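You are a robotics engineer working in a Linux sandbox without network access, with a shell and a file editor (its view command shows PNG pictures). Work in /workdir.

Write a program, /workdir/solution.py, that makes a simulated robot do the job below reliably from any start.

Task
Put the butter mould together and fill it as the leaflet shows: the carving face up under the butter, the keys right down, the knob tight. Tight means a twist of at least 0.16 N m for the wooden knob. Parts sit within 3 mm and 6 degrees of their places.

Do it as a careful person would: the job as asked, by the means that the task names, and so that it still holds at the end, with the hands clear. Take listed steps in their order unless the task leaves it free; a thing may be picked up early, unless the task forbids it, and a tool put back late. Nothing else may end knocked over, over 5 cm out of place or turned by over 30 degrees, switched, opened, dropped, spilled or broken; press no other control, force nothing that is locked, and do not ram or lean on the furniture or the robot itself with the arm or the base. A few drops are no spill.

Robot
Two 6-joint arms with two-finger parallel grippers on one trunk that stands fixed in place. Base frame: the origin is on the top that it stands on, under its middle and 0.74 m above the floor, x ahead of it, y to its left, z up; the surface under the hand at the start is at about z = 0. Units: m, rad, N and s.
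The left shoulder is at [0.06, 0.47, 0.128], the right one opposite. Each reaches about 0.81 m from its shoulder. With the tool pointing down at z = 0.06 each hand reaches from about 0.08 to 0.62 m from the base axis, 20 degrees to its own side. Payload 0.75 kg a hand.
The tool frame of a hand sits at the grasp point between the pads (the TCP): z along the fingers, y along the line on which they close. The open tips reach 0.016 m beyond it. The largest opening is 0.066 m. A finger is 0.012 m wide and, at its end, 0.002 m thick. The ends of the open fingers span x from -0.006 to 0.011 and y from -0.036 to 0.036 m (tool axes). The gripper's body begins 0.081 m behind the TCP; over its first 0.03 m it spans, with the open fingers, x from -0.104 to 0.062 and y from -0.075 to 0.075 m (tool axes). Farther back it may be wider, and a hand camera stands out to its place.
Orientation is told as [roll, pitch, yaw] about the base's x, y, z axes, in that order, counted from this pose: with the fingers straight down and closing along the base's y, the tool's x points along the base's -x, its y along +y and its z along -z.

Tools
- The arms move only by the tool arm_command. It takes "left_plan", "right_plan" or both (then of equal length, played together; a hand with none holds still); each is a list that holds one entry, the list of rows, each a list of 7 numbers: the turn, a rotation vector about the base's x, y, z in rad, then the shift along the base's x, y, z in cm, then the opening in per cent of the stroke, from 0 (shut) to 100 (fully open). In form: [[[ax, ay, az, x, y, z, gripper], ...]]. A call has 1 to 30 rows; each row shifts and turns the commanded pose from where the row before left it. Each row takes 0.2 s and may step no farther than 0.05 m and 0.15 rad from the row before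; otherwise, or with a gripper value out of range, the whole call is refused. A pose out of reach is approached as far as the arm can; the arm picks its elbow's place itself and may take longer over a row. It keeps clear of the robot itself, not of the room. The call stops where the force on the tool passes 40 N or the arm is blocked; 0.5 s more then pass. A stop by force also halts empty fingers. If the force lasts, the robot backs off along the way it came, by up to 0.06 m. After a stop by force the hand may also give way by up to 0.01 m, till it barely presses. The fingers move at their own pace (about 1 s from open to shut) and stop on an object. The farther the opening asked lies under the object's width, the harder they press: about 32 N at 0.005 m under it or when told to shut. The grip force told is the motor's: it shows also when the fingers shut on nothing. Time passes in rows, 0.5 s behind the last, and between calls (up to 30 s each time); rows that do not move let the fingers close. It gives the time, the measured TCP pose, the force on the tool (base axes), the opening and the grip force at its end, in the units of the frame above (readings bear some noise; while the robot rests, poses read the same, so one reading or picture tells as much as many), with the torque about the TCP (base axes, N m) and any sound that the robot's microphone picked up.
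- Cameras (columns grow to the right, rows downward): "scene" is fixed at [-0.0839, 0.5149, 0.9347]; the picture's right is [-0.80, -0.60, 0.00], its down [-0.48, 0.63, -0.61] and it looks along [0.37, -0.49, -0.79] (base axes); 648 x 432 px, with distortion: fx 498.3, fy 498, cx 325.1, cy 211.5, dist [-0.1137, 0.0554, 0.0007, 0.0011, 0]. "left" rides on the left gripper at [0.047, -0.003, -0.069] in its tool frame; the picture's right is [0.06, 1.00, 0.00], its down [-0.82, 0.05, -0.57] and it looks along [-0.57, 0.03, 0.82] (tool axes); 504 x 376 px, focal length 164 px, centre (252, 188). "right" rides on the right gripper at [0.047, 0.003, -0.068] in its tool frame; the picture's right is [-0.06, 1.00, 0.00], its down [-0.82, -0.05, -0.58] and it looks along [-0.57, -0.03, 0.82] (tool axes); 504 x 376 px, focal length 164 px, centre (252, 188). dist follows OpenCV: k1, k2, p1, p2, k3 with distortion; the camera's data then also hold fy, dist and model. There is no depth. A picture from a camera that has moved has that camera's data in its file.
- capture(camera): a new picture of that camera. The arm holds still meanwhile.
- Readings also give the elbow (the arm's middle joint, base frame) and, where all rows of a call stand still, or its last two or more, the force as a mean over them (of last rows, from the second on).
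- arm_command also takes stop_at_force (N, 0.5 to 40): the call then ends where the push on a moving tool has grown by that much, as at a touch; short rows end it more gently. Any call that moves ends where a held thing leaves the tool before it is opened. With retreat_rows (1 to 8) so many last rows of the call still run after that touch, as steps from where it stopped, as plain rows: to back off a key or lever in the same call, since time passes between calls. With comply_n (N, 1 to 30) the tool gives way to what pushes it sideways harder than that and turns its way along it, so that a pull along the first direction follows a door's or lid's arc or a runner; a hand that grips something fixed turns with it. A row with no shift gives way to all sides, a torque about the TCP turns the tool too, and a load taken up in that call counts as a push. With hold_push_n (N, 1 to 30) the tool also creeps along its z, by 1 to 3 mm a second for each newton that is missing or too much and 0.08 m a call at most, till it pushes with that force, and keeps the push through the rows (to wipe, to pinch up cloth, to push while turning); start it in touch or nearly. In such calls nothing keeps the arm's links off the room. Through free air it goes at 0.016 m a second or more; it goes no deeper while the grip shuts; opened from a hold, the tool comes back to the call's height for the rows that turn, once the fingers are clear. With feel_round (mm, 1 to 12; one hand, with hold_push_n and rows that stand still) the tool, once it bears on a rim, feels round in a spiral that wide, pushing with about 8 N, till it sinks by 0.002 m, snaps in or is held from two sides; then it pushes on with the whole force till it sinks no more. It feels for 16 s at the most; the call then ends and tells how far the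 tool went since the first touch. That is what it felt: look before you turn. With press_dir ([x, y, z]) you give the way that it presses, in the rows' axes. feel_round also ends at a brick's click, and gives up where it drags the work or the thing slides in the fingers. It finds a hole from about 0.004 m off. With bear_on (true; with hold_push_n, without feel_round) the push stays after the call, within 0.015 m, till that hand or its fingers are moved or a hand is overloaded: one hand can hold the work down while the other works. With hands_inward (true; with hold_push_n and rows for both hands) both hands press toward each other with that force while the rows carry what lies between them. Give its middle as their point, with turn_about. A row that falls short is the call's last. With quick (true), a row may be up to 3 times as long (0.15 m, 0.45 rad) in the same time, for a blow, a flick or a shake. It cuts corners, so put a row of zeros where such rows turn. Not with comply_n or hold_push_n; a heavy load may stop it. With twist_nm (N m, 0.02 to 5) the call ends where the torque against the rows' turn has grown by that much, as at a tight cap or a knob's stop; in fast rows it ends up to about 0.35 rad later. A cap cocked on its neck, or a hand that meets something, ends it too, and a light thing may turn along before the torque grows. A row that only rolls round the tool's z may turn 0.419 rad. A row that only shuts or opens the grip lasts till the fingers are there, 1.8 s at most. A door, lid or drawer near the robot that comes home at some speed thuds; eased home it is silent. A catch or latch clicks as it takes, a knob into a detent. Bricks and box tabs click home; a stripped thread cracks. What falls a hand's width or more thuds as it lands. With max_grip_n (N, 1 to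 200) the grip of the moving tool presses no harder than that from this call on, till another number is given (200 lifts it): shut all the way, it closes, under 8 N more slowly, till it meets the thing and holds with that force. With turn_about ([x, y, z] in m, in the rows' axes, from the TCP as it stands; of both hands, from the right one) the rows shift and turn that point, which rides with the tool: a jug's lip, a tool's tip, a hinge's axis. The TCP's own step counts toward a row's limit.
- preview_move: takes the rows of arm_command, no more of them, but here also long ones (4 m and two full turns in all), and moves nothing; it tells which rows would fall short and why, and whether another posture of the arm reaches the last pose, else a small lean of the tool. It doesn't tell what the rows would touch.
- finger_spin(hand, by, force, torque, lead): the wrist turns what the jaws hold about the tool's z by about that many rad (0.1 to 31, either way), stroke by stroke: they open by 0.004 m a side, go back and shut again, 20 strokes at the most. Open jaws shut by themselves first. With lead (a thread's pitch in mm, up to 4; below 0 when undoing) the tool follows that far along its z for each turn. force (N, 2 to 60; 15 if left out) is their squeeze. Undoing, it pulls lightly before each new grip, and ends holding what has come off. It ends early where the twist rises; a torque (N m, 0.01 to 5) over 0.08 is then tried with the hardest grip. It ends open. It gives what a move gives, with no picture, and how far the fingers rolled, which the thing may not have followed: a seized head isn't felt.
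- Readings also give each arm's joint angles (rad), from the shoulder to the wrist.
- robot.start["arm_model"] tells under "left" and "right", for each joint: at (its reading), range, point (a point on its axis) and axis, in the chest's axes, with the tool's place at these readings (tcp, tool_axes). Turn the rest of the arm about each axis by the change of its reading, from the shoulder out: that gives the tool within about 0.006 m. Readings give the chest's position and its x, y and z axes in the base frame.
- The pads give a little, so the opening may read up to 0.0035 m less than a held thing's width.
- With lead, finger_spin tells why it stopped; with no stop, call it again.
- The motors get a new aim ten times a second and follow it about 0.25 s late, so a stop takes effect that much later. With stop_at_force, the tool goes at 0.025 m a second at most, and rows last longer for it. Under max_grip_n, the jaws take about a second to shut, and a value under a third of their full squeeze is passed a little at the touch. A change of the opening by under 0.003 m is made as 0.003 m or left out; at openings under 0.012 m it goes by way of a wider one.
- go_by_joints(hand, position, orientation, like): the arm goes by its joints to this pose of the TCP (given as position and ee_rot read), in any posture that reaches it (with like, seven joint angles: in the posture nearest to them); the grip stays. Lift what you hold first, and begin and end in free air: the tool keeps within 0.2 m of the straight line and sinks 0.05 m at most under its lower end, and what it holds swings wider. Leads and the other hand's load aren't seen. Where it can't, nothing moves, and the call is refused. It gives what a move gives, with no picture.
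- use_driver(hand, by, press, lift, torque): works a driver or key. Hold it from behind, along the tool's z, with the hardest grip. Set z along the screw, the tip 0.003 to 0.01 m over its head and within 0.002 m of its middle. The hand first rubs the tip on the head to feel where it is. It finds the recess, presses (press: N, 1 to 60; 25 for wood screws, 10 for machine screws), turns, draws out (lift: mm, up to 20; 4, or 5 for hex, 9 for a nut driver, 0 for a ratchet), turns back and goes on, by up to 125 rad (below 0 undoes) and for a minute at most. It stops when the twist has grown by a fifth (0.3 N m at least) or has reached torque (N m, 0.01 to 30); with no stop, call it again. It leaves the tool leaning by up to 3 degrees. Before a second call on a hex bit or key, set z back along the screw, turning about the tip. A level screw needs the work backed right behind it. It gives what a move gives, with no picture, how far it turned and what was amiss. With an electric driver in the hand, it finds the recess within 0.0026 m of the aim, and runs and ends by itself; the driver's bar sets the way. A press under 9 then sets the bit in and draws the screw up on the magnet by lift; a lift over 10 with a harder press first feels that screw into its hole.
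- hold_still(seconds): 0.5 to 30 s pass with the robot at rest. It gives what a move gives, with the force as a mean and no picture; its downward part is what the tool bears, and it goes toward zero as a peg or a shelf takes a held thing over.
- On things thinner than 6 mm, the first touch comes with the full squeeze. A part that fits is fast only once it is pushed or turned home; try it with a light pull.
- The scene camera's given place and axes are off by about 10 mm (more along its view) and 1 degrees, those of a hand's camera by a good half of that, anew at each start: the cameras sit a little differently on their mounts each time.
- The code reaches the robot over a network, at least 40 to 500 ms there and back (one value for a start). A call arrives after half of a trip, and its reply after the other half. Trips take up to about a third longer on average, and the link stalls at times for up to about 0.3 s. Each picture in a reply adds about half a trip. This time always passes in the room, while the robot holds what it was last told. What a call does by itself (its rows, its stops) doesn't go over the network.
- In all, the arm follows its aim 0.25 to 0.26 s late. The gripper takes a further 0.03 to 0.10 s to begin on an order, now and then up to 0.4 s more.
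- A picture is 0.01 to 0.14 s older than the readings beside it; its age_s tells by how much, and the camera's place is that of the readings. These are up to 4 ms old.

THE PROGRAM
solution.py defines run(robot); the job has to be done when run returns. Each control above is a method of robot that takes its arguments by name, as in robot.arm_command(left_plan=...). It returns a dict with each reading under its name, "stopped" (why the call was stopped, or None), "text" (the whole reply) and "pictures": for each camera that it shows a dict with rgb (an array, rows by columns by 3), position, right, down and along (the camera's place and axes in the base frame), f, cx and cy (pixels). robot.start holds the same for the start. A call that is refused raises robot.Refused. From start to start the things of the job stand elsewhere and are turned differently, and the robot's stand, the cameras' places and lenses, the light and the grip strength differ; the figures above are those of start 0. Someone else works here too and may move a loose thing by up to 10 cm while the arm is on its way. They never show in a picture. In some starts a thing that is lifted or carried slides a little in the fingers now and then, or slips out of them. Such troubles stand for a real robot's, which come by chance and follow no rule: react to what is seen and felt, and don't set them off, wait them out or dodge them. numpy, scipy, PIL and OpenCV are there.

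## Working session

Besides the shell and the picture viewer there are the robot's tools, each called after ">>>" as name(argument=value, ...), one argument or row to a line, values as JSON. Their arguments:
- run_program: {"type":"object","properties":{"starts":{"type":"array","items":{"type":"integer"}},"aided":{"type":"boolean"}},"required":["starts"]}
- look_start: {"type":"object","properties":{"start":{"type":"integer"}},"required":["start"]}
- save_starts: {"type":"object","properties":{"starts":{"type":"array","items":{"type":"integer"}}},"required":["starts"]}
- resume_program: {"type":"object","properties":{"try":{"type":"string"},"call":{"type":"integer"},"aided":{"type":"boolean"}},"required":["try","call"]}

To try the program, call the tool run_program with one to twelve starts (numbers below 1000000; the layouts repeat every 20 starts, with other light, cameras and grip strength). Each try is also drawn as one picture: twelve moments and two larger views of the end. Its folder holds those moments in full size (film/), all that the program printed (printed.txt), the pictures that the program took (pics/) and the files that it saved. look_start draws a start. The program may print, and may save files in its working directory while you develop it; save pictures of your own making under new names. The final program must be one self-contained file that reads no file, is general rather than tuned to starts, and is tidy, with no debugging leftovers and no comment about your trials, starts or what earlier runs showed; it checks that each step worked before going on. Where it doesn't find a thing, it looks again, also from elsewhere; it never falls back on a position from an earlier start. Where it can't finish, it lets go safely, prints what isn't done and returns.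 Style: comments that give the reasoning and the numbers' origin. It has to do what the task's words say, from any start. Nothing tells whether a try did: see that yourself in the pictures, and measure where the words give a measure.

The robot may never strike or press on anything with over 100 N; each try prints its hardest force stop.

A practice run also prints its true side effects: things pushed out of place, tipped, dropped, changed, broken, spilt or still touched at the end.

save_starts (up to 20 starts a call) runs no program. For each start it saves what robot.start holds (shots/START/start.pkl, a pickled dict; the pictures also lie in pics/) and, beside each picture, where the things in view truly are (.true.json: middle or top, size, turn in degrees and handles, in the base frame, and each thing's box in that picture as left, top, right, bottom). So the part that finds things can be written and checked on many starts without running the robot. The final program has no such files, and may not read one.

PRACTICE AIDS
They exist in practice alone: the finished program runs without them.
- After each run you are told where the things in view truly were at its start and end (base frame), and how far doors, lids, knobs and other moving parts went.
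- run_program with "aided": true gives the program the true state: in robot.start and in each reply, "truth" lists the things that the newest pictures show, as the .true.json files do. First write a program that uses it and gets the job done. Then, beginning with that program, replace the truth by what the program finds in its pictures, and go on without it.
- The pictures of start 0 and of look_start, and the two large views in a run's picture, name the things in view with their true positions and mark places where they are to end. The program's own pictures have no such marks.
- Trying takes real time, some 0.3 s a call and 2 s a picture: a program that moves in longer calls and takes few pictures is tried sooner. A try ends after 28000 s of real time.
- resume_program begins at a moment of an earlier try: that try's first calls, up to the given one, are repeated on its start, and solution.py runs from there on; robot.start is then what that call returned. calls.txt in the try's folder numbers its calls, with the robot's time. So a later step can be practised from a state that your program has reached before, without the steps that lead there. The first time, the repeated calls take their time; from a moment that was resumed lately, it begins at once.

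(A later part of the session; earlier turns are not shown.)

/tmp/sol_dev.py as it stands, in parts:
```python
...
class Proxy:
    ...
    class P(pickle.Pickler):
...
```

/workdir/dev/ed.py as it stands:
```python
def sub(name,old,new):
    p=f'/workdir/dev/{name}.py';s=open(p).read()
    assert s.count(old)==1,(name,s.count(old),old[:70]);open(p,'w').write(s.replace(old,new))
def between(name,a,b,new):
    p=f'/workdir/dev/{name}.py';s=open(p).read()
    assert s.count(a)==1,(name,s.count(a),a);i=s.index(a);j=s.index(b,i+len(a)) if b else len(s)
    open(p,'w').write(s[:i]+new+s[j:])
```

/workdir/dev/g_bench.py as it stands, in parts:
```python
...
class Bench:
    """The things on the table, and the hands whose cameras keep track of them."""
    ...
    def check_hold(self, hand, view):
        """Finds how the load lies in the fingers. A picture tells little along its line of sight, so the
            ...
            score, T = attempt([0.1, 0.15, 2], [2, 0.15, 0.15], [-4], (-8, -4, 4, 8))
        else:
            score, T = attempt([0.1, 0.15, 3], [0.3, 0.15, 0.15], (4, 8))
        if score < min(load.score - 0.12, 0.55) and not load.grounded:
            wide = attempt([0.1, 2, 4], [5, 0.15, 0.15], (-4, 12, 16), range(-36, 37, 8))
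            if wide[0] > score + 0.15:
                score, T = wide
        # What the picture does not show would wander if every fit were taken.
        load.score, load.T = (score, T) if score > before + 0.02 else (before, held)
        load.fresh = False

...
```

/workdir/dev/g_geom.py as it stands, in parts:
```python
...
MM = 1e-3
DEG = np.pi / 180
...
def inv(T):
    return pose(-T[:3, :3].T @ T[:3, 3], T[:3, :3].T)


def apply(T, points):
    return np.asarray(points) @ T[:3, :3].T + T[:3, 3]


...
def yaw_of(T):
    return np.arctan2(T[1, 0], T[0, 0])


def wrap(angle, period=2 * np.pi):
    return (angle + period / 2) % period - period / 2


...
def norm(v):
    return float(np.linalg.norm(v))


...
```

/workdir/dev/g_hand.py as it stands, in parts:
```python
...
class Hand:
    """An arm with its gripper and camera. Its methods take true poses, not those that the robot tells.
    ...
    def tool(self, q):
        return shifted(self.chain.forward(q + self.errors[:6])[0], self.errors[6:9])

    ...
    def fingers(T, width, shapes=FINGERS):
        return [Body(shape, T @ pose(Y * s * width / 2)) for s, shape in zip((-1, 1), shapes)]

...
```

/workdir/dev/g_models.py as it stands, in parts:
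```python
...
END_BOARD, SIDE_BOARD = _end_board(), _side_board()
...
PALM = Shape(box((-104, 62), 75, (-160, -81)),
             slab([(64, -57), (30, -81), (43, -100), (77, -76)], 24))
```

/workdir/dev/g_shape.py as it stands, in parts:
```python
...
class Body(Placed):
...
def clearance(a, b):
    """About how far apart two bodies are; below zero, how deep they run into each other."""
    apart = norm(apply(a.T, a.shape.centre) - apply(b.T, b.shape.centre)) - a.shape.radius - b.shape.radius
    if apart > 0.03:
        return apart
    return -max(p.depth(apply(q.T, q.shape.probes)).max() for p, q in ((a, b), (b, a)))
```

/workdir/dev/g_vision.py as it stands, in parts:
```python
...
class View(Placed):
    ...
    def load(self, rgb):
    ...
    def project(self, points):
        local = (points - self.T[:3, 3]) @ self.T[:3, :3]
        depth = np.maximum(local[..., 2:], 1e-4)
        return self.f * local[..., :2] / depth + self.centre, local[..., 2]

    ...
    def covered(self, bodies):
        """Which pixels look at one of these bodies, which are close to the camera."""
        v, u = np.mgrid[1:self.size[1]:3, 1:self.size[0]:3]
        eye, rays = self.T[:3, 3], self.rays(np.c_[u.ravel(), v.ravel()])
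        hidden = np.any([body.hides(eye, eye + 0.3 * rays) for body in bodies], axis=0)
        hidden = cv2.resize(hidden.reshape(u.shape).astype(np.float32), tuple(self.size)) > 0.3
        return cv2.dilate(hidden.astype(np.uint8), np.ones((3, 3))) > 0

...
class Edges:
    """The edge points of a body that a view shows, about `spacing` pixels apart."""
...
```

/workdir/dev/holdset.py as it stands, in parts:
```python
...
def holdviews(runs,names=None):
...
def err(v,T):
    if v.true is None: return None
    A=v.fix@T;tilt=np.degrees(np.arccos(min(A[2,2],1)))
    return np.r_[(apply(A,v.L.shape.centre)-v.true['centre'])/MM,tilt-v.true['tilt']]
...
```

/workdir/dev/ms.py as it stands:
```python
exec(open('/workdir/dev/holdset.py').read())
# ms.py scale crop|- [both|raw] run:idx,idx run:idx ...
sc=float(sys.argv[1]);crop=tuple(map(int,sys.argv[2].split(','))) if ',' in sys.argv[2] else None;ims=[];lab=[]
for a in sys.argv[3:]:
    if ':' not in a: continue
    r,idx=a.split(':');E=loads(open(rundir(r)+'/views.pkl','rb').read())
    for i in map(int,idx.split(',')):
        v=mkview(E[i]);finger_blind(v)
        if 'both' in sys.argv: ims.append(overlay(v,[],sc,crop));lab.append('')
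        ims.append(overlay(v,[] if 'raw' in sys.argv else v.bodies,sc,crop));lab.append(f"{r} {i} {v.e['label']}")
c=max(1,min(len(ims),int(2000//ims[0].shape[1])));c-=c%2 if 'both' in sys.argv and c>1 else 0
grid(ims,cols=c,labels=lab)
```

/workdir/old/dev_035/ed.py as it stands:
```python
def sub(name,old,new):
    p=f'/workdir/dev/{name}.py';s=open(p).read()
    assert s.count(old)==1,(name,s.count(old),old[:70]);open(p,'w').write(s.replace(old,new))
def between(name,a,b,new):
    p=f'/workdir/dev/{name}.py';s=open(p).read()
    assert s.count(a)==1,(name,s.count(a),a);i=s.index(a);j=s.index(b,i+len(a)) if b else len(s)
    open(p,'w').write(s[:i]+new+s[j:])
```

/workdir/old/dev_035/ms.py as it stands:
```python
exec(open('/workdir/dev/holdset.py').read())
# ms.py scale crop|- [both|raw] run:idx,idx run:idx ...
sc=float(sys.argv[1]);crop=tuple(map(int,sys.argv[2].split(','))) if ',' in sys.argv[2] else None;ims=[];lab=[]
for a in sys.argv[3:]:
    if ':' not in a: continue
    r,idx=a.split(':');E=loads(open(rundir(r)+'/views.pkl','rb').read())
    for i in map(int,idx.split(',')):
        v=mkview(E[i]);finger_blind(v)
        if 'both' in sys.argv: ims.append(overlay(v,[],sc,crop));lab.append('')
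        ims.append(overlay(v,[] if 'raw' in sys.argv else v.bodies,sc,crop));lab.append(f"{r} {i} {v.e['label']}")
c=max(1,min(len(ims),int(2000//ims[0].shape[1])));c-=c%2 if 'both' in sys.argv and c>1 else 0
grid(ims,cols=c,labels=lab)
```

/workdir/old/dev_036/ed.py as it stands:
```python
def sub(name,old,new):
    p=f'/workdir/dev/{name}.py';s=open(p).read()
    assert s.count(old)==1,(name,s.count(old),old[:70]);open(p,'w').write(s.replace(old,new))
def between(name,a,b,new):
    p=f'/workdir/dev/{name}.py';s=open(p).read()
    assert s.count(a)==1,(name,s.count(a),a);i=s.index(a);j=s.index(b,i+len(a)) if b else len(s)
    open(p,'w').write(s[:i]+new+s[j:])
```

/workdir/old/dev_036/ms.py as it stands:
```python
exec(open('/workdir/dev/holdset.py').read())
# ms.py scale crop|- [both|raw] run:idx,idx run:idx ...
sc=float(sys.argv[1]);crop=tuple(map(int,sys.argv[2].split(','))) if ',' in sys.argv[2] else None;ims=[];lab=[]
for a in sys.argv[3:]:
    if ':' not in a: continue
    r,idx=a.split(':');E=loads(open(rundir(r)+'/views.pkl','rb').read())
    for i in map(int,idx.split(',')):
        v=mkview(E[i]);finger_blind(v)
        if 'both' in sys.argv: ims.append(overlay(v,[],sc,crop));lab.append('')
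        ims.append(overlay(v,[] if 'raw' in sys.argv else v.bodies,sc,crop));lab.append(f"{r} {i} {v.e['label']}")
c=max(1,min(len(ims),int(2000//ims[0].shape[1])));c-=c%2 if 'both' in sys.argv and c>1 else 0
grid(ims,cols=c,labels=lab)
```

View /workdir/pics/a.png

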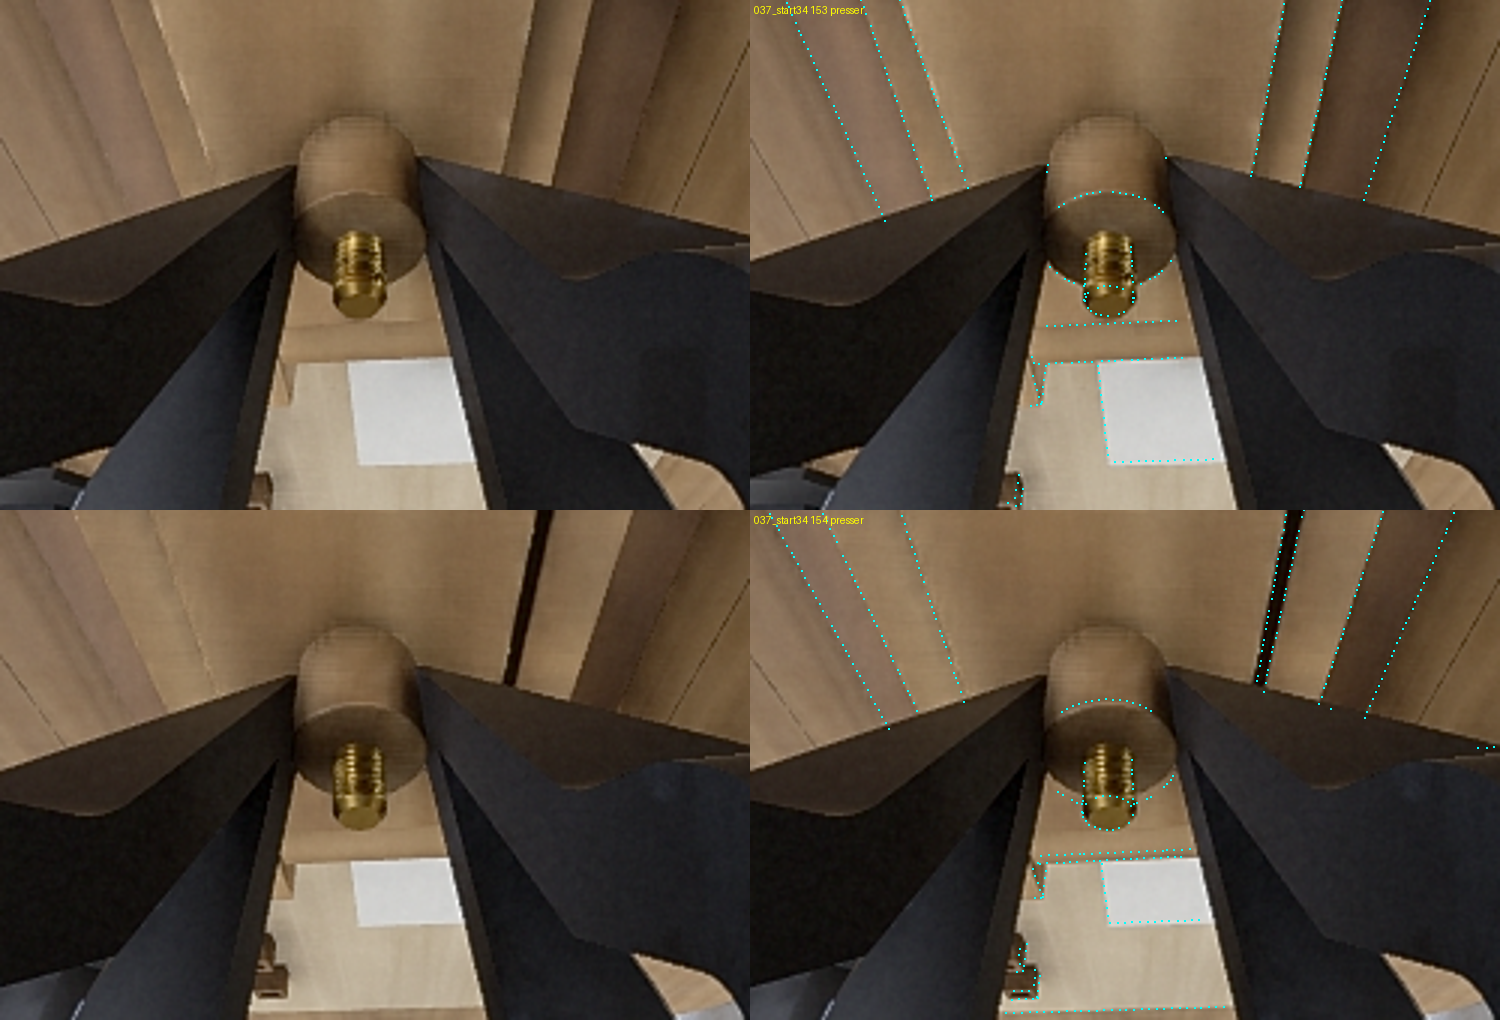

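```bash
cd /workdir; export OMP_NUM_THREADS=1 OPENBLAS_NUM_THREADS=1; cat > dev/st.py <<'EOF'
exec(open('/workdir/dev/holdset.py').read())
def likeness(a,b,where):
    ga,gb=(np.r_[v.gx[where],v.gy[where]].ravel() for v in (a,b))
    return ga@gb/(norm(ga)*norm(gb)+1e-9)
R=[]
for r in sorted(glob.glob('/workdir/runs/037*')+glob.glob('/workdir/runs/036*')):
    p=None
    for v in holdviews([r]):
        if not v.first and p is not None:
            L=Body(v.L.shape,v.tool@p.e['hold'])
            m=cv2.erode(v.covered([L]).astype(np.uint8),np.ones((9,9)))>0
            near=[b for b in v.others]
            m&=~v.blind&~p.blind
            c=likeness(p,v,m)
            jump=np.linalg.norm(apply(v.e['hold'],L.shape.corners)-apply(p.e['hold'],L.shape.corners),axis=1).max()/MM
            R.append((v.name,v.run,v.i,c,m.sum(),jump,err(v,L.T),err(v,v.L.T),err(p,p.L.T)))
        p=v
pickle.dump(R,open('/tmp/st.pkl','wb'))
EOF
time python3 dev/st.py; cat > /tmp/t.py <<'EOF'
import pickle,numpy as np
np.set_printoptions(precision=1,suppress=True,linewidth=200)
R=pickle.load(open('/tmp/st.pkl','rb'))
for n in sorted({r[0] for r in R}):
    A=[r for r in R if r[0]==n];c=np.array([r[3] for r in A if r[5]<0.5])
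    print(n,len(A),'corr when still',np.percentile(c,[5,25,50,75]).round(2).tolist(),'px',int(np.median([r[4] for r in A])))
    J=[r for r in A if r[5]>2.5 and r[6] is not None and r[8] is not None]
    sz=lambda e:np.linalg.norm(e*[1,1,1,0.7])
    print('   jumps',len(J),' '.join(f'{r[3]:.2f}:{r[5]:.0f}{"+" if sz(r[7]-r[8])<sz(r[6]-r[8]) else "-"}' for r in sorted(J,key=lambda r:-r[3])[:40]))
EOF
python3 /tmp/t.py
```

```text
butter 105 corr when still [0.09, 0.69, 0.81, 0.87] px 16455
   jumps 10 0.92:4- 0.59:3+ 0.59:4+ 0.40:4+ 0.29:6- 0.25:5+ 0.24:4+ 0.21:9+ 0.19:4- 0.16:9+
carved block 138 corr when still [0.69, 0.82, 0.96, 0.98] px 16654
   jumps 6 0.41:3+ 0.11:6+ 0.10:3+ 0.07:6+ 0.06:6+ -0.11:4+
end board 236 corr when still [0.85, 0.91, 0.94, 0.96] px 10392
   jumps 5 0.89:4- 0.88:3- 0.21:3+ 0.17:3+ 0.10:5+
key 437 corr when still [-0.01, 0.64, 0.82, 0.9] px 1551
   jumps 8 0.83:3- 0.72:3- 0.63:3- 0.56:3- 0.47:3+ 0.43:3+ 0.10:3+ -0.02:4+
knob 154 corr when still [0.4, 0.63, 0.84, 0.91] px 2419
   jumps 17 0.69:36- 0.64:36- 0.64:36+ 0.60:36- 0.58:36+ 0.55:36+ 0.53:36+ 0.52:36- 0.52:36+ 0.50:36+ 0.49:36- 0.48:36- 0.46:36- 0.46:36+ 0.41:36- 0.39:36- 0.37:36-
presser 166 corr when still [0.28, 0.78, 0.93, 0.95] px 13786
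   jumps 24 0.93:3+ 0.92:3- 0.91:4- 0.90:3- 0.89:3- 0.89:3- 0.86:3- 0.79:5+ 0.73:6- 0.71:7- 0.71:7- 0.71:6- 0.70:6- 0.68:4+ 0.67:7- 0.64:7+ 0.63:5+ 0.62:3+ 0.62:7- 0.54:7+ 0.49:9+ 0.43:5+ 0.41:4- 0.33:4+
side board 829 corr when still [0.48, 0.6, 0.74, 0.83] px 5875
   jumps 58 0.99:3- 0.94:3+ 0.93:5- 0.93:4- 0.93:4- 0.90:4- 0.89:4- 0.89:3- 0.88:5- 0.88:5- 0.87:5- 0.86:5- 0.84:3- 0.83:5- 0.83:3- 0.82:3+ 0.82:3- 0.82:4- 0.81:5- 0.81:3- 0.80:5+ 0.79:3- 0.77:3+ 0.74:4- 0.74:3- 0.71:3+ 0.71:3+ 0.69:3+ 0.68:5- 0.66:3- 0.64:6+ 0.63:5- 0.63:3- 0.63:3+ 0.63:3+ 0.62:7- 0.59:4+ 0.58:4- 0.56:4+ 0.56:3+
real	0m49.744s
user	0m47.634s
sys	0m2.986s
```

```bash
cd /workdir; export OMP_NUM_THREADS=1 OPENBLAS_NUM_THREADS=1; cat > /tmp/t.py <<'EOF'
import pickle,numpy as np
np.set_printoptions(precision=1,suppress=True,linewidth=200)
R=pickle.load(open('/tmp/st.pkl','rb'))
for r in R:
    if r[0] in('presser',) and r[5]>2.5 and r[6] is not None and r[8] is not None: print(r[0][:3],r[1][2:],r[2],f'{r[3]:.2f} {r[5]:.0f}','prev',r[8],'keep',r[6],'new',r[7])
print()
for n in ('presser','butter','key','end board','carved block','knob'):
    A=[r for r in R if r[0]==n and r[6] is not None and r[8] is not None and r[3]>0.6 and r[5]<20]
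    d=np.array([r[6]-r[8] for r in A]);print(n,len(A),'change of error if kept: sd',d.std(0),'max',np.abs(d).max(0))
EOF
python3 /tmp/t.py
```

```text
pre 6_start30 153 0.79 5 prev [ 0.3 -0.3  0.3  0.1] keep [-0.1  0.4  0.1  5.3] new [-0.   0.6  0.3 -0.1]
pre 6_start30 160 0.68 4 prev [ 0.4 -0.3 -0.4  0.1] keep [ 0.7  0.4 -0.3  3.5] new [ 0.8  0.5 -0.3 -0.3]
pre 6_start30 166 0.41 4 prev [ 0.6 -2.   1.8 -2. ] keep [-0.1 -0.9  1.8  6.6] new [-0.1 -0.6 -0.3  9.1]
pre 6_start30 167 0.33 4 prev [-0.1 -0.6 -0.3  9.1] keep [ 0.6 -1.9 -0.5 -0.4] new [ 0.6 -1.2  1.6  1.6]
pre 6_start30 177 0.54 7 prev [-0.1 -0.3  0.4 -0.1] keep [ 0.6 -0.1  0.6  6.2] new [ 0.7  0.1 -0.1 -0.6]
pre 6_start30 179 0.43 5 prev [0.2 0.5 0.  5.1] keep [ 0.7  2.3 -0.3  0.7] new [ 0.5  2.1 -0.4  4.5]
pre 6_start30 183 0.62 7 prev [ 0.  -1.   7.8 -6.3] keep [-0.3  0.   7.2 -3.6] new [-0.2 -0.  -0.2 -3.6]
pre 6_start30 185 0.89 3 prev [-0.2  0.6  0.2  4.4] keep [ 0.6  0.2  0.4 -0.2] new [ 0.5 -0.   2.2 -0.7]
pre 6_start34 184 0.89 3 prev [ 0.4  0.5 -0.3  0.7] keep [0.8 0.7 0.7 0.1] new [ 0.8  0.3 -0.1  3. ]
pre 6_start38 139 0.90 3 prev [ 0.3  1.1 -0.3 -0.8] keep [0.2 2.2 0.3 0.1] new [0.1 1.9 1.1 2.1]
pre 7_start23 141 0.91 4 prev [ 0.1 -0.   0.1 -0.6] keep [0.8 0.7 0.1 0.5] new [0.8 0.7 0.2 4.3]
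pre 7_start25 137 0.62 3 prev [-0.6  1.4  0.9 -0.7] keep [-0.3  0.9  2.  -0. ] new [-0.3  0.7  0.2 -0.2]
pre 7_start30 156 0.92 3 prev [ 0.8  0.4 -0.2 -0.6] keep [ 0.6  2.3 -0.4  0.2] new [0.6 2.2 0.6 2.3]
pre 7_start30 157 0.93 3 prev [0.6 2.2 0.6 2.3] keep [ 0.9  0.6  0.9 -0.5] new [ 0.8  0.7 -0.   0.3]
pre 7_start33 137 0.86 3 prev [ 0.   0.5 -0.1 -0.9] keep [ 0.8  0.9 -0.2 -0.8] new [0.8 0.7 0.9 0.8]
pre 7_start34 154 0.73 6 prev [-0.6  0.6  0.4  0.1] keep [-1.3 -0.1  0.  -0.9] new [-1.2  0.9  2.6  3.3]
pre 7_start34 159 0.67 7 prev [ 0.3  0.6  0.9 -0. ] keep [ 0.3 -0.2  0.8  0.3] new [0.4 0.7 2.9 5.3]
pre 7_start34 160 0.64 7 prev [0.4 0.7 2.9 5.3] keep [-5.1  0.1  2.6 -2. ] new [-4.9 -0.6  0.1  1.1]
pre 7_start34 173 0.70 6 prev [-0.1  0.1  0.5  0. ] keep [0.3 0.4 0.5 0.2] new [0.3 1.3 2.9 4.7]
pre 7_start34 178 0.71 6 prev [-0.1  1.4 -0.1  0.1] keep [0.1 0.3 0.5 0.3] new [0.1 1.2 2.8 4.5]
pre 7_start34 179 0.49 9 prev [0.1 1.2 2.8 4.5] keep [-5.   0.1  3.5 -2.3] new [-4.6 -0.6 -0.2  0.4]
pre 7_start34 192 0.71 7 prev [-0.1  1.1 -0.   0.2] keep [0.2 0.2 0.3 0.3] new [0.3 1.1 2.7 4.9]
pre 7_start34 197 0.71 7 prev [-0.2  0.7 -0.2  0. ] keep [-0.2  2.2  0.5  0.4] new [-0.1  3.2  3.   4.9]
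pre 7_start34 198 0.63 5 prev [-0.1  3.2  3.   4.9] keep [-6.4  0.7  2.3 -2.2] new [-6.1  0.6  0.7 -0.4]

presser 144 change of error if kept: sd [1.  0.9 0.5 1.7] max [6.3 3.2 1.1 8. ]
butter 77 change of error if kept: sd [0.4 0.7 0.5 0.9] max [1.  1.7 1.  3.9]
key 335 change of error if kept: sd [0.7 0.6 0.5 0.6] max [6.4 2.5 1.4 2.7]
end board 233 change of error if kept: sd [0.5 0.7 0.6 0.6] max [2.1 2.4 1.6 1.9]
carved block 132 change of error if kept: sd [0.6 0.6 0.5 0.6] max [1.5 2.4 1.7 2. ]
knob 104 change of error if kept: sd [0.6 0.5 0.5 0.6] max [1.9 1.3 1.5 1.8]
```

```bash
cd /workdir; export OMP_NUM_THREADS=1 OPENBLAS_NUM_THREADS=1; cat > dev/st.py <<'EOF'
exec(open('/workdir/dev/holdset.py').read())
def slopes(view,uv):
    g=np.concatenate([cv2.remap(g,uv.astype(np.float32),None,cv2.INTER_LINEAR) for g in (view.gx,view.gy)],axis=2)
    return g/np.sqrt((g**2).sum(2,keepdims=True)+3.0**2)
def likeness(e,view,T):
    across=np.arange(-2,3)[:,None]*e.normal[:,None]
    a,b=slopes(e.view,e.uv[:,None]+across),slopes(view,view.project(apply(T,e.local))[0][:,None]+across)
    return (a*b).sum()/((a*a).sum()+1)
R=[]
for r in sorted(glob.glob('/workdir/runs/037*')+glob.glob('/workdir/runs/036*')+glob.glob('/workdir/runs/035*')):
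    p=None
    for v in holdviews([r]):
        if not v.first and p is not None and v.name!='side board':
            L=Body(v.L.shape,v.tool@p.e['hold'])
            jump=np.linalg.norm(apply(v.e['hold'],L.shape.corners)-apply(p.e['hold'],L.shape.corners),axis=1).max()/MM
            e=Edges(p,p.L,p.others)
            if len(e) and 1.5<jump<20: R.append((v.name,v.run,v.i,likeness(e,v,L.T),likeness(e,v,v.L.T),jump,err(v,L.T),err(v,v.L.T),err(p,p.L.T)))
        p=v
pickle.dump(R,open('/tmp/st.pkl','wb'))
np.set_printoptions(precision=1)
for r in sorted(R,key=lambda r:(r[0],r[4]-r[3])):
    if r[6] is not None and r[5]>2.2: print(r[0][:3],r[1][2:].replace('_start','/'),r[2],f'{r[3]:.2f} {r[4]:.2f} j{r[5]:.0f}','keep',r[6][1:],'new',r[7][1:])
EOF
time python3 dev/st.py
```

```text
but 7/30 146 0.80 0.72 j4 keep [-0.7  1.  -1.8] new [-0.5  1.4  1.5]
but 6/29 145 0.44 0.38 j3 keep [ 1.1 -0.5 -1.7] new [ 1.3  1.1 -0.4]
but 7/34 140 0.12 0.08 j9 keep [-1.5  7.4 -3.7] new [ 0.3  1.7 -0.2]
but 6/34 169 0.11 0.20 j5 keep [-0.7  5.4  1.8] new [-1.   1.7  0.2]
but 6/29 143 0.37 0.52 j4 keep [0.8 1.4 3.7] new [ 0.6 -1.4  2.9]
but 6/38 126 0.18 0.43 j4 keep [0.  4.4 0.4] new [-0.   1.1  0. ]
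but 6/29 142 0.25 0.51 j6 keep [0.9 2.  5.7] new [-0.2  1.3  0.4]
but 6/28 144 0.31 0.69 j4 keep [ 0.4  0.5 -3.5] new [ 1.3  0.7 -0.2]
but 6/56 124 0.18 0.70 j4 keep [-1.5  1.2 -2.4] new [-0.5  1.4  0.5]
but 6/22 137 0.04 0.57 j9 keep [0.1 8.8 1.7] new [-0.5  1.6  0.2]
car 7/34 50 0.56 0.83 j3 keep [-0.4  3.3  1.2] new [-0.3  0.8  0.7]
car 6/30 46 0.34 0.91 j6 keep [ 1.2  0.7 -6. ] new [1.2 0.9 0.3]
car 7/32 43 0.31 0.88 j3 keep [ 0.7  3.6 -0.4] new [ 0.7  1.1 -0.4]
car 6/26 46 0.25 0.85 j6 keep [-0.2  0.5 -5.6] new [-0.2  0.8  0.7]
car 7/30 45 0.29 0.89 j6 keep [ 0.8  1.4 -7. ] new [0.8 1.5 0.3]
car 7/32 42 -0.01 0.65 j4 keep [0.3 6.  0.1] new [ 0.1  1.9 -0.1]
end 7/24 36 0.89 0.76 j2 keep [-1.7  0.2  0.4] new [-0.8 -0.2  1.5]
end 6/31 26 0.92 0.83 j2 keep [-1.   0.1 -0.5] new [-0.1 -0.2  0.6]
end 7/25 26 0.77 0.81 j4 keep [-1.4 -0.2 -1.2] new [0.1 0.5 1.1]
end 6/34 26 0.85 0.89 j3 keep [-1.5  0.3  0.1] new [-0.4  0.5  0.9]
end 7/32 22 0.19 0.28 j3 keep [-1.4  3.6  0.7] new [-1.2  0.5  0.4]
end 7/33 24 0.34 0.68 j3 keep [-0.7  3.3  0.5] new [-0.6  0.3  0.5]
end 7/25 23 0.18 0.55 j5 keep [-0.5  4.6  0.2] new [-0.6  0.1  0.2]
key 7/25 108 0.60 0.56 j3 keep [ 0.2  0.2 -0.8] new [-0.9 -0.5  1.8]
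key 7/33 87 0.62 0.60 j3 keep [ 1.4 -0.6  0.3] new [ 2.5 -0.1  2.5]
key 7/25 89 0.60 0.59 j3 keep [ 0.8 -0.7 -1.1] new [ 2.  -0.2  1.7]
key 6/26 97 0.58 0.57 j3 keep [ 1.2  0.2 -0.8] new [2.3 0.5 1.6]
key 6/28 105 0.60 0.59 j2 keep [ 0.5 -0.   0.1] new [1.5 0.2 2.2]
key 7/30 112 0.70 0.70 j2 keep [-0.7  2.2  0. ] new [-0.6 -0.3  0.1]
key 7/32 101 0.60 0.68 j3 keep [ 1.3  0.7 -1. ] new [ 0.3  0.7 -0.1]
key 7/30 102 0.66 0.75 j2 keep [ 1.2  2.5 -0.6] new [ 1.1  0.2 -0.8]
key 6/22 109 0.59 0.67 j3 keep [ 2.2 -0.7 -1.7] new [ 1.  -0.3 -1.1]
key 6/34 159 0.42 0.52 j3 keep [-0.7  2.2 -0.7] new [-0.5 -0.4 -0.6]
key 7/32 107 0.40 0.57 j4 keep [-0.6  4.4 -0.6] new [-0.8  0.4 -0.9]
pre 6/30 183 0.46 -0.11 j7 keep [ 0.   7.2 -3.6] new [-0.  -0.2 -3.6]
pre 7/23 141 0.68 0.51 j4 keep [0.7 0.1 0.5] new [0.7 0.2 4.3]
pre 6/34 184 0.61 0.46 j3 keep [0.7 0.7 0.1] new [ 0.3 -0.1  3. ]
pre 6/30 166 0.50 0.43 j4 keep [-0.9  1.8  6.6] new [-0.6 -0.3  9.1]
pre 7/34 179 0.21 0.15 j9 keep [ 0.1  3.5 -2.3] new [-0.6 -0.2  0.4]
pre 6/30 185 0.68 0.63 j3 keep [ 0.2  0.4 -0.2] new [-0.   2.2 -0.7]
pre 7/34 154 0.74 0.70 j6 keep [-0.1  0.  -0.9] new [0.9 2.6 3.3]
pre 6/30 153 0.55 0.53 j5 keep [0.4 0.1 5.3] new [ 0.6  0.3 -0.1]
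pre 6/38 139 0.49 0.47 j3 keep [2.2 0.3 0.1] new [1.9 1.1 2.1]
pre 7/34 178 0.75 0.74 j6 keep [0.3 0.5 0.3] new [1.2 2.8 4.5]
pre 6/30 179 0.50 0.49 j5 keep [ 2.3 -0.3  0.7] new [ 2.1 -0.4  4.5]
pre 7/34 173 0.73 0.71 j6 keep [0.4 0.5 0.2] new [1.3 2.9 4.7]
pre 7/34 160 0.08 0.08 j7 keep [ 0.1  2.6 -2. ] new [-0.6  0.1  1.1]
pre 6/30 167 0.49 0.50 j4 keep [-1.9 -0.5 -0.4] new [-1.2  1.6  1.6]
pre 7/34 198 0.02 0.04 j5 keep [ 0.7  2.3 -2.2] new [ 0.6  0.7 -0.4]
pre 7/34 159 0.71 0.72 j7 keep [-0.2  0.8  0.3] new [0.7 2.9 5.3]
pre 7/30 157 0.71 0.73 j3 keep [ 0.6  0.9 -0.5] new [ 0.7 -0.   0.3]
pre 7/31 140 0.61 0.63 j2 keep [ 2.3 -0.1  0.3] new [2.  0.8 1.4]
pre 7/37 137 0.15 0.18 j2 keep [ 2.7 -0.  -1.9] new [ 2.8  0.8 -0.8]
pre 7/33 137 0.42 0.45 j3 keep [ 0.9 -0.2 -0.8] new [0.7 0.9 0.8]
pre 6/30 160 0.66 0.69 j4 keep [ 0.4 -0.3  3.5] new [ 0.5 -0.3 -0.3]
pre 7/30 156 0.40 0.45 j3 keep [ 2.3 -0.4  0.2] new [2.2 0.6 2.3]
pre 7/34 192 0.68 0.74 j7 keep [0.2 0.3 0.3] new [1.1 2.7 4.9]
pre 7/34 197 0.67 0.75 j7 keep [2.2 0.5 0.4] new [3.2 3.  4.9]
pre 6/30 177 0.48 0.59 j7 keep [-0.1  0.6  6.2] new [ 0.1 -0.1 -0.6]
pre 7/25 137 0.38 0.63 j3 keep [ 0.9  2.  -0. ] new [ 0.7  0.2 -0.2]
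real	0m41.875s
user	0m39.216s
sys	0m2.443s
```

```bash
cd /workdir; export OMP_NUM_THREADS=1 OPENBLAS_NUM_THREADS=1; cat > /tmp/e5.py <<'EOF'
exec(open('/workdir/dev/ed.py').read())
sub('g_bench','''        load.score, load.T = (score, T) if score > before + 0.02 else (before, held)
''','''        jump = np.linalg.norm(apply(T, load.shape.corners) - apply(held, load.shape.corners), axis=1).max() / MM
        if 'GAINS' in globals(): GAINS.append((score - before, jump, T))
        load.score, load.T = (score, T) if score > before + 0.02 else (before, held)
''')
EOF
python3 /tmp/e5.py; cat > dev/st2.py <<'EOF'
exec(open('/workdir/dev/holdset.py').read())
class H:
    def mask(s,v,load=None): pass
GAINS=[];R=[]
for r in sorted(glob.glob('/workdir/runs/037*')+glob.glob('/workdir/runs/036*'))[int(sys.argv[1])::2]:
    p=None
    for v in holdviews([r]):
        if not v.first and p is not None and v.true and not (v.name=='side board' and (v.L.T-v.plinth.T)[2,3]<0.025) and v.name!='knob':
            h=H();h.T=v.tool;b=Bench.__new__(Bench);b.plinth=v.plinth;b.bodies=v.bodies
            for x in v.others: x.seat=1
            L=v.L;old=L.T;h.load=L;L.T=keep=v.tool@p.e['hold'];L.score=0.7
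            b.check_hold(h,v);g,j,T=GAINS[-1];L.T=old
            yw=lambda T:wrap(yaw_of(v.fix@T)/DEG-v.true['yaw']-90,180)
            R.append((v.name,v.run,v.i,g,j,np.r_[err(v,keep),yw(keep)],np.r_[err(v,T),yw(T)]))
        p=v
pickle.dump(R,open(f'/tmp/st{sys.argv[1]}.pkl','wb'))
EOF
python3 dev/st2.py 0 & python3 dev/st2.py 1; wait; cat > /tmp/t.py <<'EOF'
import pickle,numpy as np
R=pickle.load(open('/tmp/st0.pkl','rb'))+pickle.load(open('/tmp/st1.pkl','rb'))
for n in sorted({r[0] for r in R}):
    A=[r for r in R if r[0]==n];m=np.median([r[5] for r in A],0)
    sz=lambda e:np.linalg.norm((e-m)*[1,1,1,0.7,0.7])
    J=[r for r in A if r[4]>1.5 and r[3]>0.02]
    print(n,len(A),' '.join(f'{r[3]:.2f}/{r[4]:.0f}({sz(r[5])-sz(r[6]):+.0f})'.replace('0.','.') for r in sorted(J,key=lambda r:r[3]/r[4]) if abs(sz(r[5])-sz(r[6]))>0.6))
EOF
python3 /tmp/t.py
```

```text
butter 105 .03/2(+1) .33/6(+4) .09/2(+1) .58/9(+6) .58/9(+7) .36/4(+1) .24/3(+1) .48/5(+3) .41/4(+3) .53/4(+1)
carved block 138 .33/6(+3) .38/6(+4) .36/6(+3) .21/3(+2) .51/4(+4) .41/3(+2)
end board 236 .03/2(-1) .03/2(-1) .41/3(+3) .58/5(+4) .46/3(+3)
key 437 .02/3(-1) .03/3(-1) .03/3(-1) .03/3(-1) .03/2(-1) .05/3(-1) .07/3(-1) .06/3(-1) .13/2(+1) .17/2(+2) .31/4(+3) .25/2(+1) .29/3(+1) .24/2(+2)
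presser 166 .04/5(-2) .04/3(-1) .10/6(-2) .12/7(-3) .11/6(-3) .15/7(-4) .15/7(-4) .15/7(-4) .38/13(+5) .37/10(+5) .42/11(+6) .59/15(+9) .43/11(+6) .51/13(+7) .47/11(+6) .37/9(+5) .46/11(+5) .55/12(+7) .43/10(+5) .40/9(+5) .47/10(+5) .46/10(+6) .46/9(+4) .53/11(+6) .10/2(+1) .45/9(+4) .62/12(+7) .42/8(+5) .46/9(+5) .48/9(+5) .56/10(+4) .35/5(+3) .32/4(+2) .36/4(+2) .35/3(+2)
side board 181 .03/2(-1) .03/2(+1) .04/3(+3) .12/7(-5) .15/8(-7) .03/2(+1) .17/4(-3) .09/2(+1) .21/3(+2)
```

```bash
cd /workdir; export OMP_NUM_THREADS=1 OPENBLAS_NUM_THREADS=1; cat > /tmp/e6.py <<'EOF'
exec(open('/workdir/dev/ed.py').read())
between('g_bench','''        # What the picture does not show would wander''','''        load.fresh = False''','''        # What the picture shows poorly would wander if every fit were taken; a true shift gains over 0.03 a mm.
        jump = np.linalg.norm(apply(T, load.shape.corners) - apply(held, load.shape.corners), axis=1).max() / MM
        margin = 0.02 if load.fresh else np.clip(0.027 * jump, 0.02, 0.25)
        load.score, load.T = (score, T) if score > before + margin else (before, held)
''')
EOF
python3 /tmp/e6.py; python3 dev/lk.py 037_start30 3,4,5,6,7 now en 9:95 | cut -c1-250
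```

```text
117 true carved [461 270 49] 88 1;
117 look#41 0.80 | 0.84 tips [-0.6 -2.6 3] [0.2 0.2 0.1]
118 travel l off [-1.3 -1 -1.3] [0 -0.2 -0.2] q2 1.3 tw 0 w 54
119 true carved [332 11 132] 90 21;
119 look#42 0.82 | 0.76 tips [-0.6 -2.7 2.9] [0.2 0.2 0.1] | mould 0.81 at [0 -0.2 0] | now [-3.1 -6.3 105.5] [-21.9 0 -0.3] | en [0 0 0 0.2 0 0.1] | en [0 0.3 0 -0.8 0 0.2]
120 bring miss [0.8 2.4 -0.2] now [-0.8 -7.7 87.2] [-22 0.1 0.1] trim [0 0 0]
121 true carved [333 8 114] 90 21;
121 look#43 0.85 | 0.78 tips [-0.6 -2.7 2.9] [0.2 0.2 0.1] | mould 0.83 at [0.1 0 0.1] | now [-1.7 -9.1 87.5] [-22 0.1 0.1] | en [0.1 0 -0.1 0.3 -0.1 0.1] | en [0.1 0.2 0 -0.8 -0.4 -0.1]
122 bring miss [0.3 2.1 -0.8] now [-0.3 -3.4 50.7] [-22 -0.2 -0.1] trim [0 0 0]
123 true carved [334 13 78] 90 21;
123 look#44 0.82 | 0.83 tips [-0.6 -2.7 2.8] [0.2 0.2 0.1] | mould 0.84 at [0 0.1 0.1] | now [-1.6 -4.1 50.9] [-22.3 -0.2 0] | en [0 -0.2 -0.1 -0.2 0.1 0] | en [-0.1 0.4 -0.1 -0.7 -0.3 0]
124 bring miss [1.2 2.5 -1.2] now [-1.2 -4.1 24.1] [-22.3 -0.2 0] trim [0 0 0]
125 true carved [333 11 51] 90 29;
125 look#45 0.78 | 0.86 tips [-0.5 -2.2 2.4] [7.6 0.1 0.1] | mould 0.81 at [-0.6 0.2 0.1] | now [-1.7 -6.2 25.3] [-29.3 0 0] | en [0.4 0.1 0.1 0.1 0.1 -0.1] | en [0 0.4 0.1 -1.1 0 0.1]
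126 bring miss [1.3 -0.1 0.2] now [-1.3 -1 12.3] [-10.7 0.1 0.1] trim [0 0 0]
127 true end [335 -46 49] -90 4; carved [333 13 39] 90 10;
127 look#46 0.53 | 0.83 tips [-0.5 -2.2 2.4] [7.6 0.1 0.1] | mould 0.59 at [-0.2 -0.4 0] | now [-2.7 -1.7 12.1] [-10.6 0.1 0.1] | en [0.1 -1.3 0.2 -2 0.7 -0.4] | en [-0.2 1.1 0.2 -1 0 0]
128 bring miss [0.5 -1.5 0.8] now [-0.5 1.5 1.7] [0.6 0.1 0.1] trim [0 0 0]
129 bring miss [-0.1 0.1 -1.4] now [0.1 -0.1 0.4] [0.1 -0.1 0.1] trim [0 0 0]
130 true end [336 -47 49] -90 0; end [335 72 49] -90 0; carved [334 12 28] 90 0;
130 look#47 0.64 | 0.83 tips [-0.5 -2.2 2.6] [7.6 0.1 0.1] | mould 0.67 at [-0.3 0.1 0.1] | now [-1.2 -1.1 0.8] [0 -0.1 -0.2] | en [0.3 -0.1 0.1 -0.4 0.5 -0.9] | en [-0.2 0.2 0.2 -0.6 0.1 0.1]
131 relax l [0.7 0.5 3]
132 grip 64 -> 63.8 0
133 move l off [-1.9 -1.5 -0.3] [0.2 0.1 0.1] q2 0.7 tw 0 w 63.8
134 true end [336 -50 50] -90 8;
134 look#48 0.54
134 wide plinth 0.00 to 0.39 at [1 -0.3 0 0 0 -0.7] | mould 0.43 at [0.3 -0.5 0.3] | en [0.2 0 0.3 0.1 -0.5 -2] | en [0.5 0.3 0 -0.7 0.1 -0.2]
135 travel l off [-1.9 -1.3 -3.2] [0.4 0.3 0.1] q2 0.8 tw 0 w 63.8
136 look#49 0.72 | mould 0.69 at [0.4 -1.5 0.1] | en [0.2 -0.6 0 0.5 0.4 -2.4] | en [-0.2 0.2 -0.1 -0.5 0.5 0.1]
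137 travel l off [0.7 -1.9 2.7] [-0.5 -0.5 0.2] q2 0.7 tw 0 w 63.8
138 look#50 0.76 | mould 0.74 at [0.1 -2 0.1] | en [0.3 -0.6 0.1 1.6 0.3 -1.2] | en [0.1 1.3 -0.1 0 0.1 0.1]
140 travel l off [-1.1 -2.6 0.5] [-0.3 -0.1 0.1] q2 0.7 tw 0 w 63.8
141 look#51 0.76 | mould 0.69 at [0.2 -2.8 0.1] | en [0.3 -2.8 0.1 -0.1 0.4 0] | en [0.1 0.4 0.1 -0.8 0.1 -0.1]
141 wide end board 636.02 to 1068.13 at [-0.1 3.5 0.6 8.4 0.3 -0.2]
141 TROUBLE the end board is not in its seat
142 grip 74 -> 63.8 0.1
143 ===== 4 review
144 travel l off [-0.8 0.4 -1.2] [0.3 0 0.2] q2 0.8 tw 0.1 w 63.8
145 look#52 0.77 | mould 0.77 at [0.6 -2 0] | en [-0.3 0.3 -0.1 -0.3 0.2 0.2]
145 ===== 5 end board
145 plan left end board 0.7 0 z [0 -0.4 -0.9] x [0 0.9 -0.4]
147 travel l off [0.2 -0.7 -0.5] [-0.2 -0.2 0.1] q2 0.9 tw 0 w 63.8
148 look#53 0.80 | end board 0.80 at [0.3 -58.4 -6.7] [8.2 0.2 -0.1]
149 move l off [-0.5 -1.1 0] [-0.1 -0.1 0] q2 0.9 tw 0 w 63.8
150 look#54 0.78 | end board 0.81 at [0.4 -58.4 -6.5] [8.1 0.2 0]
151 move l off [-0.8 -1.2 0] [0.1 -0.1 -0.2] q2 0.9 tw 0 w 63.8
152 grip 0 -> 55.1 33.1
153 move l off [-2.1 2.8 -7.3] [1 0.8 0.1] q2 0.8 tw 0.1 w 55.1
154 true mould [334 9 28] -90 7; end [334 -50 77] -90 3; end [332 72 60] -90 7; carved [332 11 45] 90 7;
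154 look#55 0.61 | 0.74 tips [0.4 -2.2 54.5] [-18.6 -0.3 0]
155 STOPPED arm_command stopped in row 6 (left hand): the arm was blocked; the commanded pose is now the measured one
155 TROUBLE the left arm was stopped in row 6 (left hand): the arm was blocked; the commanded pose is now the measured one
156 grip 0 -> 55.1 33
157 move l off [1.1 -3 5.6] [-0.8 -0.3 0.1] q2 0.7 tw 0 w 55.1
158 ===== 6 review
159 travel l off [-0.2 1.1 0.3] [0.2 -0.1 -0.3] q2 2.1 tw 0 w 55.1
160 travel r off [0.9 -1.4 -0.4] [-0.3 0.2 -0.2] q2 0.8 tw 0 w 66.1
161 true mould [333 8 11] -90 0; end [241 485 186] -1 18; end [334 67 49] -90 0; carved [332 9 28] 90 0;
161 look#56 0.67 | mould 0.83 at [-0.8 -2.5 -0.6] | en [0 0.1 0 -0.1 0 0]
161 ===== 7 end board
162 travel r off [3.1 2.5 0.5] [0 -0.7 0] q2 2.1 tw 0 w 66.1
163 travel l off [0.7 -4.3 59.6] [-5 -3.2 0] q2 1 tw 0 w 55.1
164 true end [330 -51 143] -90 8;
164 look#57 0.77 | 0.73 tips [0.4 -1.2 56.8] [-16.5 0 0.1] | mould 0.85 at [-1.4 -2.5 -0.4] | now [-0.1 -63.3 86.7] [-7.4 -3.1 0.3] | en [0 0 0 0 0 0]
165 bring miss [1.4 -1.1 1.5] now [-1.4 -57.9 27.5] [0.1 0.1 0] trim [0 0 0]
166 true end [331 -51 84] -90 0;
166 look#58 0.78 | 0.77 tips [0.4 -1.2 56.8] [-16.5 0 0.1] | mould 0.77 at [-1.6 -1.4 -0.3] | now [-1.7 -59.1 27.5] [0.1 0.1 0.1] | en [0 0 0 0 0 0]
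167 bring miss [0.7 0.2 0.8] now [-0.7 -59.2 8.2] [-0.1 -0.2 0.3] trim [0 0 0]
168 true end [332 -51 64] -90 1;
168 look#59 0.74 | 0.78 tips [0.4 -1.2 56.8] [-16.5 0 0.1] | mould 0.71 at [-1.2 -1.9 -0.3] | now [-0.9 -59.8 7.7] [0 -0.3 0.1] | en [0 0 0 0 0 0]
169 bring miss [1.7 1.1 -0.3] now [-1.7 -60.1 7.3] [-0.2 0 0.2] trim [0 0 0]
170 bring miss [0.4 0.6 0.2] now [-0.4 -59.6 4.3] [-0.2 0 0.1] trim [0 0 0]
171 bring miss [0.2 0.3 0] now [-0.2 -59.3 2] [-0.1 -0.1 0.2] trim [0.2 0.3 0]
172 bring miss [0.2 0.6 -0.1] now [-0.2 -59.6 -0.4] [-0.2 -0.1 0.1] trim [0.4 0.6 0]
173 bring miss [-0.1 0.7 -1] now [0.1 -59.7 -1.3] [-0.3 -0.3 0] trim [0.4 0.6 0]
174 bring miss [-0.1 0.7 -1.7] now [0.1 -59.7 -2.3] [-0.3 -0.3 -0.1] trim [0.4 0.6 0]
175 bring miss [-0.1 0.5 -2.5] now [0.1 -59.5 -3.3] [-0.2 -0.3 -0.2] trim [0.4 0.6 0]
176 true end [332 -51 53] -90 1;
176 look#60 0.73 | 0.80 tips [0.4 -1.2 56.8] [-16.5 0 0.1] | mould 0.66 at [-1 -3.3 -0.1] | now [-0.5 -60 -3.7] [-0.2 -0.2 -0.5] | en [0 0 0 0 0 0]
176 entered [0.4 0.6 0]
177 bring miss [0.3 1.2 -1.2] now [-0.3 -60.2 -6.2] [-0.3 -0.2 -0.2] trim [0.4 0.6 0]
178 bring miss [-0.3 2.3 -3.2] now [0.3 -61.3 -7.8] [-0.6 -0.3 0.1] trim [0.4 0.6 0]
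179 true end [333 -51 49] -90 0;
179 look#61 0.76 | 0.79 tips [0.5 -1.5 57] [-17 -0.2 -0.1] | mould 0.70 at [-0.3 -4.7 0] | now [-0.7 -60.7 -8.2] [0 -0.3 -0.1] | en [0 0 0 0 0 0]
180 relax l [0.3 0.1 -0.1]
181 grip 65 -> 65 0
```

```bash
cd /workdir; export OMP_NUM_THREADS=1 OPENBLAS_NUM_THREADS=1; cat > /tmp/t.py <<'EOF'
exec(open('/workdir/dev/holdset.py').read())
for r in sorted(glob.glob('/workdir/runs/037*')):
    o=[]
    for v in holdviews([r],['carved block']):
        if v.near and (v.L.T-v.plinth.T)[2,3]<0.06:
            E=[b for b in v.others if b.shape is END_BOARD];P=inv(v.plinth.T)
            o.append(f"{v.i}: z{(P@v.L.T)[2,3]/MM-22:.0f} y{(P@v.L.T)[1,3]/MM:.1f} tool{np.degrees(np.arcsin((P@v.tool)[1,2])):.0f} camy{(P@v.T)[1,3]/MM:.0f} palm{min(clearance(Body(PALM,v.tool),e) for e in E)/MM:.0f} fing{min(clearance(f,e) for e in E for f in Hand.fingers(v.tool,v.width))/MM:.0f}")
    print(r[-7:],' | '.join(o[-3:]))
EOF
python3 /tmp/t.py; python3 dev/ms.py 1.3 - raw 037_start30:46,47,48
```

```text
start23 45: z23 y-1.4 tool-22 camy-11 palm38 fing6 | 46: z11 y-0.0 tool-12 camy-28 palm28 fing8 | 47: z0 y1.4 tool-0 camy-44 palm12 fing18
start24 45: z22 y-1.4 tool-22 camy-13 palm36 fing7 | 46: z11 y-0.0 tool-11 camy-31 palm27 fing12 | 47: z1 y1.3 tool0 camy-49 palm11 fing20
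start25 45: z23 y-1.9 tool-23 camy77 palm13 fing11 | 46: z13 y0.0 tool-11 camy65 palm14 fing16 | 47: z1 y-1.8 tool-0 camy48 palm11 fing18
start27 45: z24 y-1.0 tool-36 camy14 palm27 fing2 | 46: z12 y-0.9 tool-26 camy-3 palm24 fing2 | 47: z1 y-0.2 tool-14 camy-21 palm22 fing4
start28 45: z23 y-2.0 tool-22 camy68 palm13 fing13 | 46: z12 y-0.8 tool-11 camy56 palm13 fing16 | 47: z1 y0.4 tool-0 camy43 palm11 fing16
start30 45: z25 y-6.2 tool-22 camy-17 palm38 fing11 | 46: z12 y-1.7 tool-3 camy-45 palm21 fing20 | 47: z1 y-1.1 tool8 camy-61 palm6 fing13
start31 45: z24 y-1.6 tool-22 camy86 palm15 fing12 | 46: z13 y-1.1 tool-11 camy72 palm14 fing15 | 47: z0 y-1.1 tool-0 camy54 palm11 fing18
start32 45: z23 y-1.5 tool-21 camy78 palm16 fing15 | 46: z11 y-1.3 tool-10 camy62 palm16 fing18 | 47: z0 y-1.6 tool1 camy43 palm17 fing15
start33 45: z22 y-2.5 tool-22 camy82 palm12 fing10 | 46: z11 y-0.5 tool-11 camy68 palm12 fing14 | 47: z1 y-0.6 tool0 camy51 palm11 fing20
start34 52: z21 y-2.8 tool-42 camy18 palm24 fing2 | 53: z11 y-1.1 tool-31 camy2 palm22 fing2 | 54: z1 y-0.4 tool-21 camy-15 palm21 fing3
start35 45: z23 y-0.8 tool-22 camy-8 palm37 fing5 | 46: z13 y-0.3 tool-11 camy-28 palm27 fing8 | 47: z1 y-1.1 tool0 camy-47 palm10 fing19
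start37 45: z23 y-2.2 tool-23 camy82 palm14 fing12 | 46: z11 y-1.0 tool-12 camy70 palm12 fing14 | 47: z0 y-0.0 tool-1 camy54 palm11 fing18
```

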